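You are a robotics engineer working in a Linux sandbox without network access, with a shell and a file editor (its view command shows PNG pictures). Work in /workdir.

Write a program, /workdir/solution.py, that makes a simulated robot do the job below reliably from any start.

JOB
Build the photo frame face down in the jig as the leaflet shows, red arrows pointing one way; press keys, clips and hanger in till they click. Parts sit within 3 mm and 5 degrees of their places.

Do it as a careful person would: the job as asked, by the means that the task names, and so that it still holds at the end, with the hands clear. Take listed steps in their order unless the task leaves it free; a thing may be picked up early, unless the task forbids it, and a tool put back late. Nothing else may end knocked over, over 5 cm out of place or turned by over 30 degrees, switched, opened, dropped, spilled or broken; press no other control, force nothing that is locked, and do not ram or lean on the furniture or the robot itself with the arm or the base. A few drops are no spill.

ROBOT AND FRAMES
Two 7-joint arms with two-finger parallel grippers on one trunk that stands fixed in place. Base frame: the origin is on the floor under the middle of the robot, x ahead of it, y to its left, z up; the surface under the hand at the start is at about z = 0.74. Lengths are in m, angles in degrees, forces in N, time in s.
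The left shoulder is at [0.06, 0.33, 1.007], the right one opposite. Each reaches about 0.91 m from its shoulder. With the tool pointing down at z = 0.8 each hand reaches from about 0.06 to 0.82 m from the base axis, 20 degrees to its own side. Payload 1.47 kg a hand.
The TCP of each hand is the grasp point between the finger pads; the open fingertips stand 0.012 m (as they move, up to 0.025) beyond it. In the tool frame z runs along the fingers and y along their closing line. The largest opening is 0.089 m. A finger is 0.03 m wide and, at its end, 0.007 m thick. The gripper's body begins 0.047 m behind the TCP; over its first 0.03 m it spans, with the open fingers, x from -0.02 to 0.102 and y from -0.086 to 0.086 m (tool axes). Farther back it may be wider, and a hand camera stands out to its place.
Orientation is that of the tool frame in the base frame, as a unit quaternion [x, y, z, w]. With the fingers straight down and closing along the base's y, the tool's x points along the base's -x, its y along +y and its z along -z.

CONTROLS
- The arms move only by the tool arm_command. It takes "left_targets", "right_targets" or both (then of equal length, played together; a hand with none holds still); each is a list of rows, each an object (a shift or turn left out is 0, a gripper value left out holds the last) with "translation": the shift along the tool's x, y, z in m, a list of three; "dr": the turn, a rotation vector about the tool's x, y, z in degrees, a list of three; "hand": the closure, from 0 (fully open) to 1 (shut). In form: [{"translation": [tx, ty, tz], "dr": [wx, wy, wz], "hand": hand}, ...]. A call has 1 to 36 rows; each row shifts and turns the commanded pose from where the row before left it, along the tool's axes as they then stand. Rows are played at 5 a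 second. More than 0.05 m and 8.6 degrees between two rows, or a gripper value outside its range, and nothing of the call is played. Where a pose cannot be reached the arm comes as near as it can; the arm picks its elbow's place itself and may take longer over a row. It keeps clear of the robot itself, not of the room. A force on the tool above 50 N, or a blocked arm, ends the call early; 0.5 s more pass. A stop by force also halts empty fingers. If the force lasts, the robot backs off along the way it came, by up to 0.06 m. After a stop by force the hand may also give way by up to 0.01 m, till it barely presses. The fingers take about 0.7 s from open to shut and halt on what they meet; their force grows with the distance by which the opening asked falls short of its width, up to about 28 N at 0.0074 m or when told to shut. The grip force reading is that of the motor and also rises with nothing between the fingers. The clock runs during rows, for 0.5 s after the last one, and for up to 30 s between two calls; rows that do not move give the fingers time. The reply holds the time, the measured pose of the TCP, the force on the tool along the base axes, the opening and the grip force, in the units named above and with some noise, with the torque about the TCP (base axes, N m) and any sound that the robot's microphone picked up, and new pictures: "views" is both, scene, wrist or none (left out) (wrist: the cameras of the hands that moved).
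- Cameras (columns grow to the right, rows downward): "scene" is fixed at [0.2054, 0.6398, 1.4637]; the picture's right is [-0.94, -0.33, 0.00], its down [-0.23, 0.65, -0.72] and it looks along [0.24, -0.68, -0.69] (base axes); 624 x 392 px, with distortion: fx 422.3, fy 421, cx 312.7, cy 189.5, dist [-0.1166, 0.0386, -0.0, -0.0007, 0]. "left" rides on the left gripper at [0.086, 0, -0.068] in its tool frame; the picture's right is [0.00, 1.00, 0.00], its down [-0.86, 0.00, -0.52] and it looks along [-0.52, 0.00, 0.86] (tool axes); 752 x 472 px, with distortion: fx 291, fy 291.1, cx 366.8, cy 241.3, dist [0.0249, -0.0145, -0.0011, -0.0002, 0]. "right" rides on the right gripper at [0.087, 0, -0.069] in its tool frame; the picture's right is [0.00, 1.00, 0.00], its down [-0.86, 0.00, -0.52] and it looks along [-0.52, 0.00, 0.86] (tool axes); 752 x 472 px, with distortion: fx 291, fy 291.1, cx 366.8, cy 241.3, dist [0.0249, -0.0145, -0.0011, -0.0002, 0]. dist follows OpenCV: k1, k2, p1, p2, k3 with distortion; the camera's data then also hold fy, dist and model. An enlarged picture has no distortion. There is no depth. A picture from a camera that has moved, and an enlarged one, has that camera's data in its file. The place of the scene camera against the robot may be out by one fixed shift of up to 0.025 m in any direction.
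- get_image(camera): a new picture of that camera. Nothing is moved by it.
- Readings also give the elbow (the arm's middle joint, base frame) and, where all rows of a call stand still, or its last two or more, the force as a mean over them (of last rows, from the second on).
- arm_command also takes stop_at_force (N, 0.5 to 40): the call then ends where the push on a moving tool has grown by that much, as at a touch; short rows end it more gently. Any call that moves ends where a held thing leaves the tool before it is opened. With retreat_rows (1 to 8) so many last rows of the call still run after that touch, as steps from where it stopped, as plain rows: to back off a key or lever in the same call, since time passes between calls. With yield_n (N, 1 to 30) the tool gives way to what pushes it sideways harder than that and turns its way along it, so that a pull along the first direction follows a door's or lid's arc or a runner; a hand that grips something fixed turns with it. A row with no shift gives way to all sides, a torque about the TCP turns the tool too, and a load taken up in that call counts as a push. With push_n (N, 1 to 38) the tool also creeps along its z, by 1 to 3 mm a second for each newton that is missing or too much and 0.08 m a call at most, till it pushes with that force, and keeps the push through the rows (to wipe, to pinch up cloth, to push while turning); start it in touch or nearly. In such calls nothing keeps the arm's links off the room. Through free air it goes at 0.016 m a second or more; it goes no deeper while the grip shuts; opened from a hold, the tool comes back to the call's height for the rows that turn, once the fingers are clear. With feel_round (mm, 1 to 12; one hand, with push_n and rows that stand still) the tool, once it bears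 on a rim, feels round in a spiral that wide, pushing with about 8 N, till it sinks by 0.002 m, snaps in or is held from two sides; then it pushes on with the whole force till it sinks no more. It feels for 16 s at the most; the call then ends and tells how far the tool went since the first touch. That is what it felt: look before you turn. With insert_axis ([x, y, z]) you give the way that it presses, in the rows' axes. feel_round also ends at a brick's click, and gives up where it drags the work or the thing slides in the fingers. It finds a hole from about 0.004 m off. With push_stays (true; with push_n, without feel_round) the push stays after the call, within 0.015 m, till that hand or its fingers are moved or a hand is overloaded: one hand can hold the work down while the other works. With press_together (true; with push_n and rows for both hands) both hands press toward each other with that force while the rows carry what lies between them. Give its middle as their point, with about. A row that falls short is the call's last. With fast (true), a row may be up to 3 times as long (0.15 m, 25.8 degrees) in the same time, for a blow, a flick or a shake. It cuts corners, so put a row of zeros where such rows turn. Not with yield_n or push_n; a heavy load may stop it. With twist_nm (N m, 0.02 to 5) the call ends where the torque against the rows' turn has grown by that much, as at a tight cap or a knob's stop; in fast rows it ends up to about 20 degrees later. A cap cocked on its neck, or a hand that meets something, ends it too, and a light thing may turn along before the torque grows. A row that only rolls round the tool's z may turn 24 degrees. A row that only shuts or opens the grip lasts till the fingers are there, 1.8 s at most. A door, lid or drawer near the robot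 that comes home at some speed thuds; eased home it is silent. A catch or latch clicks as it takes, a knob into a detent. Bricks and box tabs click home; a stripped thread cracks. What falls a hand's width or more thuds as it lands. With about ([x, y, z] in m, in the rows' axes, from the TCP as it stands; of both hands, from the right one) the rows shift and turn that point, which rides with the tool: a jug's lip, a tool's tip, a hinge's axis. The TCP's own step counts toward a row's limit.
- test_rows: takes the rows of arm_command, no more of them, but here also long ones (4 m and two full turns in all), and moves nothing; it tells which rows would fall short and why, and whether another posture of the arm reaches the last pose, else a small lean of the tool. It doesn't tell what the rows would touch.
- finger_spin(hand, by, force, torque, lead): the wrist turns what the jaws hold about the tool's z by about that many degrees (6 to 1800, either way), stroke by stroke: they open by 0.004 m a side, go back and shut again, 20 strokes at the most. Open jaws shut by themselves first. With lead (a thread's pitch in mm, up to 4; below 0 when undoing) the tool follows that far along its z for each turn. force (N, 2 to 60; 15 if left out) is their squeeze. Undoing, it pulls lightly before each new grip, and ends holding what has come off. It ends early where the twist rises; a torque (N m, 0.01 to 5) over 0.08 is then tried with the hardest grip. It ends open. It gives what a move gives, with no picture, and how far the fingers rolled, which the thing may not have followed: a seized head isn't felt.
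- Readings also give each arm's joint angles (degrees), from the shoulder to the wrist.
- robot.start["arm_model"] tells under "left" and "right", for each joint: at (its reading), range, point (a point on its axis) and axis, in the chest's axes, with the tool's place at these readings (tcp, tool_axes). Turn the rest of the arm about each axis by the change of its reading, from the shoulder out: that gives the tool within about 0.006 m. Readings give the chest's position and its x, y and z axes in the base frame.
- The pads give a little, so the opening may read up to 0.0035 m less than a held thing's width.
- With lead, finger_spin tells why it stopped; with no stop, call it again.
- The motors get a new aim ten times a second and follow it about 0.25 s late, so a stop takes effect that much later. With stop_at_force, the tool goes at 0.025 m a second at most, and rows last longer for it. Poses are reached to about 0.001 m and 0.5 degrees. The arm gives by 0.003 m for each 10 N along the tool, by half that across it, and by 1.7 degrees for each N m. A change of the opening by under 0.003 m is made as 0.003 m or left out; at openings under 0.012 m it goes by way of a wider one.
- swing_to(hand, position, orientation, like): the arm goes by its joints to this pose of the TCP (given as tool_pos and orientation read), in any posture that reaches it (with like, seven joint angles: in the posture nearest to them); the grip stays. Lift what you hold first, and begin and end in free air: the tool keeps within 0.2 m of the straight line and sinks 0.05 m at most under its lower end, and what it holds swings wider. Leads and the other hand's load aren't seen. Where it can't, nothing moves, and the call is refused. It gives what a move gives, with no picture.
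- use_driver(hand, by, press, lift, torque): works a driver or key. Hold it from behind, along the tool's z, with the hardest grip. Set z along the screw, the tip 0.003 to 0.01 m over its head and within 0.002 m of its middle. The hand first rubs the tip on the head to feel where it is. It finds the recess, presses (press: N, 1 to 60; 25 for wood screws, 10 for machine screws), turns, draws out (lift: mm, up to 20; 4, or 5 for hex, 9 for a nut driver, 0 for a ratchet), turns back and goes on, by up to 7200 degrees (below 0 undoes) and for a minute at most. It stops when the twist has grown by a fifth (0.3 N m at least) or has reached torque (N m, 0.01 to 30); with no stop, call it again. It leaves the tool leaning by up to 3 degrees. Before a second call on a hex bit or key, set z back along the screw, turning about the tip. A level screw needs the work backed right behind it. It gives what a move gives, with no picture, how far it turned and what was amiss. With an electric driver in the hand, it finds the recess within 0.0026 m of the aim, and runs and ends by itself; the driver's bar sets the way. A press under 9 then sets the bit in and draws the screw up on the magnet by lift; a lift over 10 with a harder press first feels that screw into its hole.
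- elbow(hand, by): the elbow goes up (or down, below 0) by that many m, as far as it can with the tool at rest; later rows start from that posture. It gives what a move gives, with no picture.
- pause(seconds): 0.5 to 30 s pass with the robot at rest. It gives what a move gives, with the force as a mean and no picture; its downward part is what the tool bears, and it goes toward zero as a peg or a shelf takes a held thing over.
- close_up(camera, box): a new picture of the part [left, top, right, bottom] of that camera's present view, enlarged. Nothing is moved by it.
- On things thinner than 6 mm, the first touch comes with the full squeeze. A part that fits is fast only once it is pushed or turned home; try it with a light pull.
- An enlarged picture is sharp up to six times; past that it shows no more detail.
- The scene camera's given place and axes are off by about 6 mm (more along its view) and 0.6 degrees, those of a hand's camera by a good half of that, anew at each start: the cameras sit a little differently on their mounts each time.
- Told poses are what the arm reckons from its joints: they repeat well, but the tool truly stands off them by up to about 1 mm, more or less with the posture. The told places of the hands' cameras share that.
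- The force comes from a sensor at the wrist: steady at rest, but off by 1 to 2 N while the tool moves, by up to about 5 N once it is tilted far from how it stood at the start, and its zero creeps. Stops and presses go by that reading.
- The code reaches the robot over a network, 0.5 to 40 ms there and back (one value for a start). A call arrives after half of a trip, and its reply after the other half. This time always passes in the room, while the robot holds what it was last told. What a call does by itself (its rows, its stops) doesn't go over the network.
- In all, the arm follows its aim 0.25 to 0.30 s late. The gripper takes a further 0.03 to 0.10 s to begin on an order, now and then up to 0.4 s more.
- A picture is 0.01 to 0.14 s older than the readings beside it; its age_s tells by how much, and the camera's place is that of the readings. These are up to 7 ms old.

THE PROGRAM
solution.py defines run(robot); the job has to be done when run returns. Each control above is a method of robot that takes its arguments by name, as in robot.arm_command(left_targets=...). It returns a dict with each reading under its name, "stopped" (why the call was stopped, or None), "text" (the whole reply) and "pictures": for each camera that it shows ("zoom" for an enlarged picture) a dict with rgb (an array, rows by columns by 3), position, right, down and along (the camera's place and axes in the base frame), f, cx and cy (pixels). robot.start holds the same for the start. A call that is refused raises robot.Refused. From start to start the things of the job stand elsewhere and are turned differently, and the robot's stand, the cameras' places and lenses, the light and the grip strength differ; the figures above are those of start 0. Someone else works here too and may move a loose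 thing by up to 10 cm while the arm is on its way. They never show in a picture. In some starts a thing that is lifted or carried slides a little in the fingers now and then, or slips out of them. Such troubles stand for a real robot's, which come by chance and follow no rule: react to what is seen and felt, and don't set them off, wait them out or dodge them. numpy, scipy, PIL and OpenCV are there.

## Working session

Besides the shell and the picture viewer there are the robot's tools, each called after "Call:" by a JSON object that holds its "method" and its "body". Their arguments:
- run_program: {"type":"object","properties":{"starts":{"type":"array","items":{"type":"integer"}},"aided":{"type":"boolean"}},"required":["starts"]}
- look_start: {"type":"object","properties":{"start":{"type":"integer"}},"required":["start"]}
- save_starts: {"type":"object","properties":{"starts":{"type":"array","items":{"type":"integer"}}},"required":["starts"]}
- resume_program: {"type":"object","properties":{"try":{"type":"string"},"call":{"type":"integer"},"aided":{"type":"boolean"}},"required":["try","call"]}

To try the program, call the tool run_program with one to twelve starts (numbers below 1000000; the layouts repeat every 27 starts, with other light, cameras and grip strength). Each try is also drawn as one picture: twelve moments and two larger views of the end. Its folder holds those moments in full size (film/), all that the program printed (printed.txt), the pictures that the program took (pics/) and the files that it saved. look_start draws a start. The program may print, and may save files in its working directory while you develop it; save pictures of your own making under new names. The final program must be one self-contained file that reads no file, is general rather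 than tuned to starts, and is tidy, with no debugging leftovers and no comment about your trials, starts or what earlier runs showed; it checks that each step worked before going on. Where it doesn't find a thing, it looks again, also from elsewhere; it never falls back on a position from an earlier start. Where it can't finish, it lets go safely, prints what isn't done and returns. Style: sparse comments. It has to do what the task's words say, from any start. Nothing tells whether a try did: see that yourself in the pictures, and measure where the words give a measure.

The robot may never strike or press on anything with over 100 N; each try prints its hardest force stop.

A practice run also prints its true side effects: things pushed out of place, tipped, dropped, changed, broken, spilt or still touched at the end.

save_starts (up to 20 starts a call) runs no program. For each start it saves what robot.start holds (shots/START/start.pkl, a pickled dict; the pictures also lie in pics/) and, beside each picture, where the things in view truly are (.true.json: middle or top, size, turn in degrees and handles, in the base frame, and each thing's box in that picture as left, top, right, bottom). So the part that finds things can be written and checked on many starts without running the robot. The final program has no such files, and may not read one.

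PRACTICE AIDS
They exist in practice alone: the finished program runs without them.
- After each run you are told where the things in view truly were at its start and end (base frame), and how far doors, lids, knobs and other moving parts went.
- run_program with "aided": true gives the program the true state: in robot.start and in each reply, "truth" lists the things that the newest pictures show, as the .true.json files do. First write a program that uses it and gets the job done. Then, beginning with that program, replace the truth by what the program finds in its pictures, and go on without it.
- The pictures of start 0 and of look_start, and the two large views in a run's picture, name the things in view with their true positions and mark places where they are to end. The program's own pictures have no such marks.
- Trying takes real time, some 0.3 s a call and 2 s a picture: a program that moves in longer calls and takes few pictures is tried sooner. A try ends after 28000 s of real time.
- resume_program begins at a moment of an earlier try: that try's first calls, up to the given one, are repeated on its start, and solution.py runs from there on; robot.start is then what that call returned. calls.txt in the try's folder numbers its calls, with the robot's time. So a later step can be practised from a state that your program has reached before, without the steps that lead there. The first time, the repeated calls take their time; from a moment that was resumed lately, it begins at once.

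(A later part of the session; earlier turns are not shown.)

```bash
cd /workdir && wc -l src/*.py && ls
```

```text
   113 src/a_base.py
   254 src/b_vision.py
   555 src/c_arm.py
   146 src/d_parts.py
    87 src/e_grasp.py
   209 src/f_find.py
   258 src/g_bench.py
   232 src/h_hands.py
   541 src/i_build.py
  2395 total
dev
pics
runs
shots
solution.py
src
src_ctx2
src_ctx3
src_ctx4
src_ctx5
src_ctx6
start0
```

```bash
cd /workdir && cat src/a_base.py src/c_arm.py
```

```text
"""Builds the photo frame in its jig: rails, keys, glass, photo, back, clips, hanger."""
import copy
import functools
import itertools

import cv2
import numpy as np
from scipy.spatial import ConvexHull
from scipy.spatial.distance import cdist
from scipy.spatial.transform import Rotation

MM = 0.001
EX, EY, EZ = np.eye(3)


class Failed(Exception):
    """A step did not work; the caller may look again and retry."""


class NoWay(Failed):
    """An arm cannot get to a pose."""


class Hopeless(Exception):
    """The job cannot be finished."""


# ---------------------------------------------------------------- geometry

def unit(v):
    v = np.asarray(v, float)
    return v / (np.linalg.norm(v, axis=-1, keepdims=True) + 1e-12)


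def norm(v):
    return np.linalg.norm(v, axis=-1)


def expm(v):
    return cv2.Rodrigues(np.array(v, float))[0]


def logm(R):
    return Rotation.from_matrix(R[:3, :3]).as_rotvec()


def turn(axis, degrees):
    return expm(unit(axis) * np.radians(degrees))


def pose(R=None, p=(0, 0, 0)):
    T = np.eye(4)
    if R is not None:
        T[:3, :3] = R
    T[:3, 3] = p
    return T


def inv(T):
    return pose(T[:3, :3].T, -T[:3, :3].T @ T[:3, 3])


def apply(T, P):
    return np.asarray(P, float) @ T[:3, :3].T + T[:3, 3]


def shifted(T, d):
    return pose(T[:3, :3], T[:3, 3] + d)


def raised(T, dz):
    return shifted(T, EZ * dz)


def backed(T, d):
    return shifted(T, -T[:3, 2] * d)


def turned(T, R, about):
    return pose(R @ T[:3, :3], about + R @ (T[:3, 3] - about))


def axes(y, z):
    z = unit(z)
    x = unit(np.cross(y, z))
    return np.column_stack([x, np.cross(z, x), z])


def angle(A, B):
    return np.degrees(np.arccos(np.clip((np.sum(A[:3, :3] * B[:3, :3]) - 1) / 2, -1, 1)))


def heading(v):
    return np.degrees(np.arctan2(v[1], v[0]))


def wrap(degrees):
    return (degrees + 180) % 360 - 180


def between(A, B, s):
    R = A[:3, :3] @ expm(s * logm(A[:3, :3].T @ B[:3, :3]))
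    return pose(R, A[:3, 3] + s * (B[:3, 3] - A[:3, 3]))


def downward(camera_side):
    """Fingers straight down, the camera toward the given heading."""
    return turn(EZ, camera_side) @ np.diag([1.0, -1.0, -1.0])


def sight_from(azimuth, tilt):
    """A line of sight tilted off the plumb line, the eye toward the given heading."""
    return turn(EZ, azimuth) @ turn(EY, tilt) @ -EZ
# ---------------------------------------------------------------- gripper and obstacles

OPEN = 0.0889
HALF_FINGER = 0.015
CAMERA_AXES = axes((-0.856, 0, -0.517), (-0.517, 0, 0.856))
CAMERA_PLACE = {"left": (0.0867, 0, -0.0695), "right": (0.0867, 0, -0.0687)}


def fingertip(gap):
    """How far the fingertips stand beyond the TCP; the fingers swing on 55 mm links."""
    return np.sqrt(0.055 ** 2 - (gap / 2 - 0.009) ** 2) - 0.0302


def closure(gap):
    return float(np.clip(1 - gap / OPEN, 0, 1))


def finger_blocks(gap):
    g, t = gap / 2 / MM, fingertip(gap) / MM
    one = [block((-16, 16), (g, g + 7), (t - 41, t)),
           block((-8, 8), (g, g + 14), (t - 48, t - 11)),
           block((-14, 14), (g + 3, g + 19), (t - 75, t - 38)),
           block((-8, 8), (g + 5, g + 27), (t - 68, t - 48)),
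           block((-8, 8), (g + 5, g + 36), (t - 72, t - 55)),
           block((-7, 7), (15, min(86, g + 51)), (-85, max(t - 63 - g / 2, -56)))]
    return [P * [1, side, 1] for P in one for side in (1, -1)]


def hand_blocks(gap):
    return finger_blocks(gap) + [block((-30, 30), (-51, 51), (-85, -46)),
                                 block((-37, 37), (-50, 50), (-150, -80)),
                                 block((-61, -35), (-18, 18), (-120, -80)),
                                 block((70, 110), (-18, 18), (-104, -60)),
                                 block((35, 85), (-7, 7), (-130, -88))]


def skin(P, step):
    """Points on the faces of an upright block."""
    low, high = P.min(0), P.max(0)
    grid = np.stack(np.meshgrid(*[np.linspace(a, b, int(np.ceil((b - a) / step)) + 1)
                                  for a, b in zip(low, high)]), -1).reshape(-1, 3)
    return grid[(np.isclose(grid, low) | np.isclose(grid, high)).any(1)]


@functools.lru_cache(maxsize=300)
def _hand_skin(gap, step):
    return np.vstack([skin(P, step) for P in hand_blocks(gap)])


def hand_skin(gap, step=0.025):
    return _hand_skin(round(float(gap), 3), step)


@functools.lru_cache(maxsize=300)
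def close_skin(gap):
    """Dense points on the fingers' ends, and sparser ones on the rest of the hand."""
    ends, rest = np.vstack([skin(P, 0.0024) for P in finger_blocks(gap)[:4]]), hand_skin(gap, 0.009)
    limit = fingertip(gap) - 0.026
    return ends[ends[:, 2] > limit], rest[rest[:, 2] < limit]


def hand_room(boxes, T, gap):
    """How far the hand at T stays off the boxes; all but the fingers' ends count 3.5 mm nearer."""
    ends, rest = close_skin(round(float(gap), 4))
    near = boxes.distance(apply(T, ends), 0.008).min()
    return near if near < 0 else min(near, boxes.distance(apply(T, rest), 0.0115).min() - 0.0035)


class Boxes:
    """Named obstacles."""

    def __init__(self):
        self.named = {}
        self._all = None

    def put(self, name, T, pieces):
        self.named[name] = [(T @ pose(None, (P.min(0) + P.max(0)) / 2), np.ptp(P, axis=0) / 2) for P in pieces]
        self._all = None
        return self

    def drop(self, name):
        self.named.pop(name, None)
        self._all = None

    def without(self, *names):
        rest = Boxes()
        rest.named = {k: v for k, v in self.named.items() if k not in names}
        return rest

    def only(self, *names):
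        return self.without(*set(self.named).difference(names))

    def corners(self):
        signs = np.array(list(itertools.product((-1, 1), repeat=3)))
        return [apply(T, signs * half) for boxes in self.named.values() for T, half in boxes]

    def near(self, P, horizon):
        if self._all is None:
            boxes = [b for group in self.named.values() for b in group]
            T, half = np.reshape([b[0] for b in boxes], (-1, 4, 4)), np.reshape([b[1] for b in boxes], (-1, 3))
            self._all = T[:, :3, :3], T[:, :3, 3], half, np.einsum("nij,nj->ni", np.abs(T[:, :3, :3]), half)
        R, centre, half, extent = self._all
        near = ((centre - extent < P.max(0) + horizon) & (centre + extent > P.min(0) - horizon)).all(1)
        return R[near], centre[near, None], half[near, None]

    def distance(self, P, horizon=0.1):
        """Signed distance of each point to the nearest box, at most horizon."""
        R, centre, half = self.near(P, horizon)
        d = np.abs((P[None] - centre) @ R) - half
        return (norm(np.maximum(d, 0)) + np.minimum(d.max(2), 0)).min(0, initial=horizon)

    def hide(self, eye, P):
        """Which of the points lie behind a box, seen from eye?"""
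        R, centre, half = self.near(np.vstack([P, eye]), 0)
        start, ray = (eye - centre) @ R, (P - eye)[None] @ R + 1e-9
        half = np.sign(ray) * np.maximum(half - 0.0004, 0.0002)
        enter, leave = ((-half - start) / ray).max(2), ((half - start) / ray).min(2)
        return ((enter < leave) & (enter > 0) & (enter < 1 - 0.0012 / norm(P - eye))).any(0)


class FingerEdges:
    """Edges of the hand's own fingers, by which its camera's true mount is found."""
    shade = "dark"
    ONE = np.array([[[10, 0, -0.85], [-10, 0, -0.95]], [[-14.5, 0, -5], [-14.45, 0, -18]],
                    [[16.1, 6.95, -9], [16.1, 6.95, -4]], [[16.1, 6, -2.1], [16.1, 3, -2.1]]]) * MM

    def outline(self, view, T, spacing=5):
        one = self.ONE + [0, view.gap / 2, fingertip(view.gap) + 0.00016]
        both = np.vstack([one, one[:, ::-1] * [1, -1, 1]])
        X, n = along_segments(view, T, both[:, 0], both[:, 1], spacing / 2)
        outer = X[:, 0] > 0.0155
        inside = np.column_stack([0.016 * outer, X[:, 1] + np.sign(X[:, 1]) * np.where(outer, -0.0035, 0.0035),
                                  np.full(len(X), fingertip(view.gap) - 0.012)])
        away = view.project(apply(T, X)) - view.project(apply(T, inside))
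        return X, n * np.sign(np.sum(away * n, 1))[:, None]


# ---------------------------------------------------------------- one arm

def subdivide(path, step, degrees):
    out = []
    for A, B in zip(path, path[1:]):
        n = int(max(1, np.ceil(max(norm(A[:3, 3] - B[:3, 3]) / step, angle(A, B) / degrees) - 1e-6)))
        out += [between(A, B, (i + 1) / n) for i in range(n)]
    return out


def sweep(A, B, extra_roll=0):
    """Poses from A to B that lean by the shortest way and roll about the tool's z."""
    pivot = np.cross(A[:3, 2], B[:3, 2])
    lean = unit(pivot) * np.arctan2(norm(pivot), A[:3, 2] @ B[:3, 2])
    rest = (expm(lean) @ A[:3, :3]).T @ B[:3, :3]
    roll = heading(rest[:, 0])
    roll -= extra_roll * np.sign(roll)
    n = int(np.ceil(max(abs(roll), np.degrees(norm(lean)), 1) / 30))
    return [pose(expm(s * lean) @ A[:3, :3] @ turn(EZ, s * roll), A[:3, 3] + s * (B[:3, 3] - A[:3, 3]))
            for s in np.linspace(0, 1, n + 1)]


class Arm:
    RADII = np.array([0.06] * 9 + [0.052, 0.048, 0.044, 0.044])
    BERTHS = np.array([0.115] * 3 + [0.1, 0.085] + [0.07] * 4 + [0.075, 0.07, 0.055, 0.05])

    def __init__(self, robot, name, room, air):
        self.robot, self.name, self.room, self.air = robot, name, room, air
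        self.side = 1 if name == "left" else -1
        self.other = None
        start = robot.start
        model = start["arm_model"][name]
        chest = pose(axes(*np.array(start["chest axes"])[1:]), start["chest position"])
        self.joint_axes = unit(model["axis"]) @ chest[:3, :3].T
        self.joint_points = apply(chest, model["point"])
        self.model_q = np.array(model["at"], float)
        self.model_T = chest @ pose(axes(*np.array(model["tool_axes"])[1:]), model["tcp"])
        self.low, self.high = np.array(model["range"], float).T
        self.shoulder = self.joint_points[0]
        self.mount = pose(CAMERA_AXES, CAMERA_PLACE[name])
        self.true_mount = self.mount
        self.lens = start["pictures"][name]
        self.held = self.in_hand = None
        self.clicks, self.tried = 0, []
        self.read(start)
        self.aim = self.T

    def read(self, reply):
        def value(key):
            return np.array(reply[f"{self.name}_{key}"], float)
        self.T = pose(Rotation.from_quat(value("orientation")).as_matrix(), value("tool_pos"))
        self.q, self.force, self.torque = value("joint angles"), value("wrist_force"), value("wrist_torque")
        self.gap = float(value("finger_gap"))
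        self.clicks += any(line.startswith("heard") and ("snap" in line or "click" in line)
                           for line in reply.get("text", "").splitlines())

    def share(self, reply):
        self.read(reply)
        self.other.read(reply)

    def outline(self, gap):
        """Points on the hand and on what it holds, in the tool's frame."""
        if self.held is None:
            return hand_skin(gap)
        return np.vstack([hand_skin(gap), apply(self.in_hand, np.vstack([self.held.solid.points, self.held.skin[::60]]))])

    def reluctance(self, T):
        """Grows with the way to the grasp pose T, and with each earlier try at it."""
        tries = sum(norm(T[:3, 3] - old[:3, 3]) < 0.008 and angle(T, old) < 15 for old in self.tried)
        return 0.5 * norm(T[:3, 3] - self.shoulder) + 0.5 * tries

    # ---- kinematics

    def chain(self, q):
        """Tool pose, Jacobian and joint points at the joint angles q."""
        R, p = np.eye(3), np.zeros(3)
        A, P = np.empty((7, 3)), np.empty((7, 3))
        for i, a in enumerate(np.radians(q - self.model_q)):
            A[i], P[i] = R @ self.joint_axes[i], R @ self.joint_points[i] + p
            R = R @ expm(self.joint_axes[i] * a)
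            p = P[i] - R @ self.joint_points[i]
        T = pose(R, p) @ self.model_T
        return T, np.vstack([np.cross(A, T[:3, 3] - P).T, A.T]), P

    def converge(self, q, goal, rounds, tidy=False):
        """Least-motion steps to the goal, as the arm takes them; tidy also brings the elbow up."""
        for i in range(rounds + 1):
            T, J, _ = self.chain(q)
            e = np.r_[goal[:3, 3] - T[:3, 3], cv2.Rodrigues(goal[:3, :3] @ T[:3, :3].T)[0][:, 0]]
            pulling = tidy and i < rounds - 6
            if norm(e[:3]) < 4e-4 and norm(e[3:]) < 3e-3 and not pulling:
                return q
            gain = J.T @ np.linalg.inv(J @ J.T + 1e-4 * np.eye(6))
            dq = np.degrees(gain @ e)
            if pulling:
                wish = np.clip(q, self.low + 25, self.high - 25) - q
                wish[2] -= 0.5 * q[2]
                dq += 0.5 * (wish - gain @ (J @ wish))
            q = q + dq * min(1, 25 / (np.abs(dq).max() + 1e-9))
            if tidy:
                q[6] = wrap(q[6])
        return None

    def margin(self, q):
        return min((q - self.low).min(), (self.high - q).min())

    def strain(self, q):
        """How awkward a posture is: near the joints' ends, stretched out, or with a low elbow."""
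        _, J, P = self.chain(q)
        out = unit(P[4] - P[0])
        bend, top = [unit(v - out * (v @ out)) for v in (P[3] - P[0], EZ)]
        return (ramp(-self.margin(q), -30, 0) ** 2 + ramp(norm(P[4] - P[0]), 0.6, 0.65) ** 2
                + ramp(-np.linalg.svd(J, compute_uv=False)[-1], -0.06, 0) ** 2 + 1.5 * (1 - bend @ top))

    def sound(self, q):
        return q is not None and self.margin(q) > 2 and q[3] > 36

    def balls(self, q):
        """Centres of the balls (RADII) that cover the arm's links; the arms give each other wider BERTHS."""
        T, _, P = self.chain(q)
        return np.vstack([np.linspace(P[0], P[3], 4)[:3], np.linspace(P[3], P[4], 7)[:6], P[4], P[6],
                          apply(T, [[0, 0, -0.245], [0, 0, -0.2]])])

    def postures(self, T):
        """Sound joint angles for the pose T, the least awkward first."""
        wrist = backed(T, 0.247)[:3, 3] - self.shoulder
        if norm(wrist) > 0.725:
            return []
        found = []
        for roll, pitch in ((0, 60), (70, 70), (-70, 70)):
            seed = np.array([-self.side * heading(wrist), 10, 0, 100, roll, pitch, 0])
            twist = heading((self.chain(seed)[0][:3, :3].T @ T[:3, :3])[:, 0])
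            seed[6] = -self.side * twist
            q = self.converge(seed, T, 24, tidy=True)
            if self.sound(q) and all(np.abs(q - known).max() > 20 for known in found) and self.clear_of_base(q, T):
                found.append(q)
            if found and T[2, 2] < -0.9:
                break
        return sorted(found, key=self.strain)

    def clear_of_base(self, q, T):
        balls = self.balls(q)
        column = self.shoulder - np.outer([0.07, 0.14, 0.21], EZ)
        fixed = np.vstack([column, column * [1, -1, 1], balls[:3]])
        upper_arm = self.other.shoulder + np.outer([0, 0.09, 0.18, 0.27], EZ)
        points = apply(T, hand_skin(0.04))
        return (cdist(points, fixed).min() > 0.085 and cdist(balls[9:], fixed).min() > 0.125
                and cdist(points, upper_arm).min() > 0.15 and cdist(balls, upper_arm).min() > 0.22)

    def links_clear(self, q):
        return (self.air.distance(self.balls(q)[3:]) - self.RADII[3:]).min() > 0.005

    def clear(self, q, T, gap, spacing):
        """Do hand, load and links keep their distance from the bench and the other arm?"""
        points, balls, other = apply(T, self.outline(gap)), self.balls(q), self.other
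        if self.air.distance(points, 0.03).min() < spacing or not self.clear_of_base(q, T) or not self.links_clear(q):
            return False
        theirs = other.balls(other.q)
        their_hand = Boxes().put("hand", other.T, hand_blocks(other.gap))
        return ((cdist(balls, theirs) - self.BERTHS - self.BERTHS[:, None]).min() > 0.012
                and (cdist(points, theirs) - self.BERTHS).min() > 0.012
                and (their_hand.distance(balls, 0.2) - self.BERTHS).min() > 0.012
                and their_hand.distance(points, 0.03).min() > spacing)

    def rehearse(self, q, path, gap=None, spacing=0.008):
        """Joint angles after the path, or None; with a gap, also looks for collisions."""
        for A, B in zip(path, path[1:]):
            for T in subdivide([A, B], 0.025, 10):
                q = self.converge(q, T, 5)
                if not self.sound(q) or (gap is not None and not self.clear(q, T, gap, spacing)):
                    return None
            if not self.clear_of_base(q, B):
                return None
        return q

    def posture_for(self, path):
        """A posture at the path's first pose from which the arm can follow all of it."""
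        return next((q for q in self.postures(path[0]) if self.rehearse(q, path) is not None), None)

    def aloft(self, T, way, gap, least=0.0):
        """The pose T, moved along way until hand and load are in free air."""
        points = apply(T, self.outline(gap))
        for d in np.arange(least, 0.25, 0.005):
            if self.air.distance(points + way * d, 0.02).min() > 0.01:
                return shifted(T, way * d)
        raise NoWay(f"no free air over {T[:3, 3].round(3)}")

    # ---- motion

    def play(self, poses, gaps=None, bearing=False, **options):
        """One row for each pose; tells why the arm stopped. A tool that is bearing on something lags its aim."""
        rows = []
        for i, T in enumerate(poses):
            step = inv(poses[i - 1] if i else self.aim) @ T
            rows.append({"translation": step[:3, 3].tolist(), "dr": np.degrees(logm(step)).tolist()})
            if gaps is not None:
                rows[-1]["hand"] = closure(gaps[i])
        try:
            reply = self.robot.arm_command(**{self.name + "_targets": rows}, **options)
        except self.robot.Refused as refusal:
            raise NoWay(f"{self.name} arm refused: {refusal}") from refusal
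        self.share(reply)
        self.aim, stopped = poses[-1], reply["stopped"]
        if stopped or not bearing:
            if stopped or "push_n" in options or norm(self.T[:3, 3] - self.aim[:3, 3]) > 0.004:
                self.aim = pose(self.aim[:3, :3], self.T[:3, 3])
            if angle(self.T, self.aim) > 1.2:
                self.aim = pose(self.T[:3, :3], self.aim[:3, 3])
        if stopped and "left the tool" in stopped:
            self.rest()
            self.check_hold()
            done = self.nearest(poses)
            return self.play(poses[done:], gaps and gaps[done:], bearing, **options)
        return stopped

    def nearest(self, poses):
        return int(np.argmin([norm(T[:3, 3] - self.T[:3, 3]) + angle(T, self.T) * MM for T in poses]))

    def check_hold(self):
        if self.held is not None and self.gap < 0.0009:
            raise Failed(f"the {self.held.name} slipped out")

    def follow(self, path, gap=None, step=0.03, degrees=7.5, still=0):
        poses = subdivide([self.aim] + list(path), step, degrees)
        poses = [between(self.aim, poses[0], 0.4)] + poses[:-1] + [between(([self.aim] + poses)[-2], poses[-1], 0.7)]
        poses += [path[-1]] * (1 + still)
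        for i in range(0, len(poses), 36):
            part = poses[i:i + 36]
            stopped = self.play(part, None if gap is None else [gap] * len(part))
            if stopped:
                raise Failed(f"{self.name} arm stopped: {stopped}")
            if norm(self.T[:3, 3] - part[-1][:3, 3]) > 0.012:
                self.play(subdivide([self.aim] + poses[self.nearest(poses)::-1][:12], step, degrees)[:36])
                raise NoWay(f"{self.name} arm fell short of {part[-1][:3, 3].round(3)}")

    def settle(self, T, tolerance=0.0004, tries=4):
        """Take out what the joints' friction leaves between the tool and the pose T."""
        for i in range(tries):
            miss = T[:3, 3] - self.T[:3, 3]
            if norm(miss) < tolerance and angle(T, self.T) < 0.35:
                return
            R = self.aim[:3, :3] if angle(T, self.T) < 0.35 else T[:3, :3] @ self.T[:3, :3].T @ self.aim[:3, :3]
            self.play([pose(R, self.aim[:3, 3] + miss * (1 if norm(miss) > 0.0015 else 0.6))])

    def set_gap(self, gap, rows=3):
        self.play([self.aim] * rows, [gap] * rows)

    def rest(self, seconds=0.5):
        self.share(self.robot.pause(seconds=seconds))

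    def touch(self, way, force, step=0.001):
        """Go along the vector way until the push has grown by force; tells whether it has."""
        poses = subdivide([self.aim, shifted(self.aim, way)], max(step, norm(way) / 36), 8)
        return bool(self.play(poses, bearing=True, stop_at_force=force))

    def ease(self):
        """Take the load off the tool by aiming it where it is."""
        if norm(self.T[:3, 3] - self.aim[:3, 3]) > 0.0008:
            self.play(subdivide([self.aim, pose(self.aim[:3, :3], self.T[:3, 3])], 0.005, 8), bearing=True)

    def wiggle(self, radius, twist=0.0):
        """From a touch, spiral under a light push, so that what rests on an edge slides off it."""
        start = self.aim
        spiral = arc(radius, span=(0, 1080), count=31) * np.linspace(0.4, 1, 31)[:, None]
        poses = [turned(shifted(start, [x, y, -0.003]), turn(EZ, twist * np.sin(0.9 * i)), apply(start, EZ * fingertip(self.gap)))
                 for i, (x, y) in enumerate(spiral)]
        self.play(poses + [raised(start, -0.003)], bearing=True)
        self.ease()

    def push(self, force, rows):
        # Under load the arm gives away from its shoulder; the slanted aim makes up for that.
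        way = unit(0.34 * unit((self.shoulder - self.T[:3, 3]) * [1, 1, 0]) - EZ)
        self.play([self.aim] * rows, bearing=force > 1, push_n=force, insert_axis=(way @ self.aim[:3, :3]).tolist())

    def push_home(self, clicks):
        """From a touch, push down harder and harder till more clicks than those are heard; then ease off."""
        for force in (13, 22, 30, 38):
            if self.clicks == clicks:
                self.push(force, 6)
        self.push(1, 10)
        return self.clicks > clicks

    def withdraw(self, way):
        """Leave a contact; only in free air does the reading tell where the arm is aimed."""
        self.play(subdivide([self.aim, shifted(self.aim, way)], 0.008, 8))
        self.aim = pose(self.aim[:3, :3], self.T[:3, 3])

    def routes(self, A, B):
        top = max(A[2, 3], B[2, 3])
        for extra_roll in (0, 360):
            yield sweep(A, B, extra_roll)
        for lift, inward in ((0.0, 0), (0.05, 0), (0.06, 0.08), (0.14, 0), (0.14, 0.12)):
            ends = [shifted(T, [-inward * (T[0, 3] > 0.42), 0, top + lift - T[2, 3]]) for T in (A, B)]
            for extra_roll in (0, 360):
                yield [A] + sweep(*ends, extra_roll) + [B]

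    def travel(self, T, then=(), gap=None, step=0.04):
        """Go through free air to T, arriving in a posture from which the poses in then can follow."""
        onward = [T] + list(then)
        best = self.posture_for(onward)
        if best is None:
            raise NoWay(f"{self.name} arm cannot reach {T[:3, 3].round(3)}")
        wide = max(self.gap, gap or 0)
        at_ends = min(self.air.distance(apply(E, self.outline(wide)), 0.03).min() for E in (self.aim, T))
        spacing = min(0.015, at_ends - 0.002)
        fallback = None
        for route in self.routes(self.aim, T):
            q = self.rehearse(self.q, route)
            if q is None or self.rehearse(q, onward) is None or self.rehearse(self.q, route, wide, spacing) is None:
                continue
            if self.strain(q) < self.strain(best) + (0.3 if self.held is None else 0.8):
                return self.follow(route[1:], gap, step)
            fallback = fallback or route
        if self.swing(T, best, wide, spacing):
            return self.follow([T], gap, step)
        if fallback is None:
            raise NoWay(f"{self.name} arm finds no way to {T[:3, 3].round(3)}")
        self.follow(fallback[1:], gap, step)

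    def swing(self, T, goal, gap, spacing):
        """Change posture high above the bench and end above T."""
        for level, inward in ((0.88, 0), (0.95, 0), (0.95, 0.1), (1.05, 0.05), (1.12, 0.15)):
            A, B = [shifted(E, [-inward * (E[0, 3] > 0.42), 0, max(0, level - E[2, 3])]) for E in (self.aim, T)]
            qa, qb = self.rehearse(self.q, [self.aim, A], gap, spacing), self.rehearse(goal, [T, B], gap, spacing)
            if qa is None or qb is None:
                continue
            if all(self.clear(q, self.chain(q)[0], gap, 0.025) for q in np.linspace(qa, qb, 24)):
                self.follow([A])
                try:
                    reply = self.robot.swing_to(hand=self.name, position=B[:3, 3].tolist(), like=qb.tolist(),
                                                orientation=Rotation.from_matrix(B[:3, :3]).as_quat().tolist())
                except self.robot.Refused:
                    continue
                self.share(reply)
                self.aim = B if norm(self.T[:3, 3] - B[:3, 3]) < 0.003 else self.T
                if reply["stopped"]:
                    raise Failed(f"{self.name} arm stopped: {reply['stopped']}")
                return True
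        return False

    # ---- its camera

    def view_of(self, pic):
        tool = camera_pose(pic) @ inv(self.mount)
        return View(pic, tool @ self.true_mount, tool, self.gap)

    def blockers(self):
        """What may stand in this camera's way: the things on the bench, and the other arm."""
        other = self.other
        links = [P + np.array([[-0.85], [0.85]]) * radius for P, radius in zip(other.balls(other.q), self.RADII)]
        return self.room.without().put("hand", other.T, hand_blocks(other.gap)).put("links", np.eye(4), links)

    def hide_robot(self, view, grow=3):
        own = finger_blocks(self.gap) + [block((-30, 36), (-51, 51), (-50, -46))]
        view.blockers = self.blockers().put("own", view.tool, own)
        if self.held is not None:
            view.blockers.put("held", view.tool @ self.in_hand, self.held.boxes)
        view.hide([apply(view.tool, P) for P in own], grow)
        return view.hide([apply(self.other.T, P) for P in hand_blocks(self.other.gap)], grow + view.f / 200)

    def look(self):
        return self.hide_robot(self.view_of(self.robot.get_image(camera=self.name)["pictures"][self.name]))

    def zoom(self, P, span, bare=False):
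        """An enlarged picture, at least span metres high, round the point P."""
        d = apply(inv(self.T @ self.true_mount), P)
        size = np.array(self.lens["rgb"].shape[1::-1])
        times = np.clip(size[1] * d[2] ** 2 / (self.lens["f"] * span * norm(d)), 1.05, 6)
        half = size / times / 2
        middle = np.clip(d[:2] / d[2] * self.lens["f"] + [self.lens["cx"], self.lens["cy"]], half, size - half)
        box = [int(round(v)) for v in (*(middle - half), *(middle + half))]
        view = self.view_of(self.robot.close_up(camera=self.name, box=box)["pictures"]["zoom"])
        return view if bare else self.hide_robot(view)

    def eye_pose(self, P, sight, distance, camera_side, slant=20):
        """Tool pose whose camera sees P along sight, the fingers slant degrees off that line."""
        sight = unit(sight)
        R = axes(np.cross(sight, turn(EZ, camera_side)[:, 0]), sight) @ turn(EY, slant)
        return pose(R, P - sight * distance - R @ self.true_mount[:3, 3])

    def vantage(self, P, sight, distance):
        """Bring the camera to where it sees P along sight; tells whether the arm got there."""
        poses = [self.eye_pose(P, sight, distance, side, slant) for slant in (12, 33) for side in range(5, 360, 30)]
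        poses.sort(key=lambda T: angle(T, self.T) / 150 + 2 * T[2, 2])
        options = []
        for T in poses:
            q = self.posture_for([T]) if T[2, 2] < -0.6 and (distance < 0.2 or sight @ T[:3, 2] > 0.95) else None
            if q is not None and self.clear(q, T, OPEN, 0.015):
                options.append((self.strain(q) + angle(T, self.T) / 200 + T[2, 2], T))
                if len(options) == 4 or self.strain(q) < 0.1:
                    break
        for _, T in sorted(options, key=lambda option: option[0]):
            try:
                self.travel(T, gap=OPEN)
            except NoWay:
                continue
            self.rest()
            return True
        return False

    def calibrate(self):
        """Find how the camera truly sits on the hand, from the open fingers in its picture."""
        views = []
        for side in (1, -1):
            tip = apply(self.T, [0.002, side * (self.gap / 2 + 0.002), fingertip(self.gap) - 0.004])
            view = self.zoom(tip, 0.038, bare=True)
            view.C = self.mount
            views.append(view)
        edges, best = FingerEdges(), (None, 0)
        for shift in sorted(itertools.product((0, -3, 3, -6, 6), repeat=3), key=norm):
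            T, _ = fit(edges, views, pose(None, np.array(shift) * MM), (5, 5, 5, 0.2, 0.2, 0.2), (30, 20, 12), slack=1e-3)
            found = fit(edges, views, T, (2, 2, 2, 0.4, 0.4, 0.4), (8, 4, 2, 2), slack=1e-3, within=1)
            best = max(best, found, key=lambda f: f[1])
            if best[1] > 0.85:
                break
        if best[1] > 0.6:
            self.true_mount = inv(best[0]) @ self.mount
        return best[1] > 0.6
```

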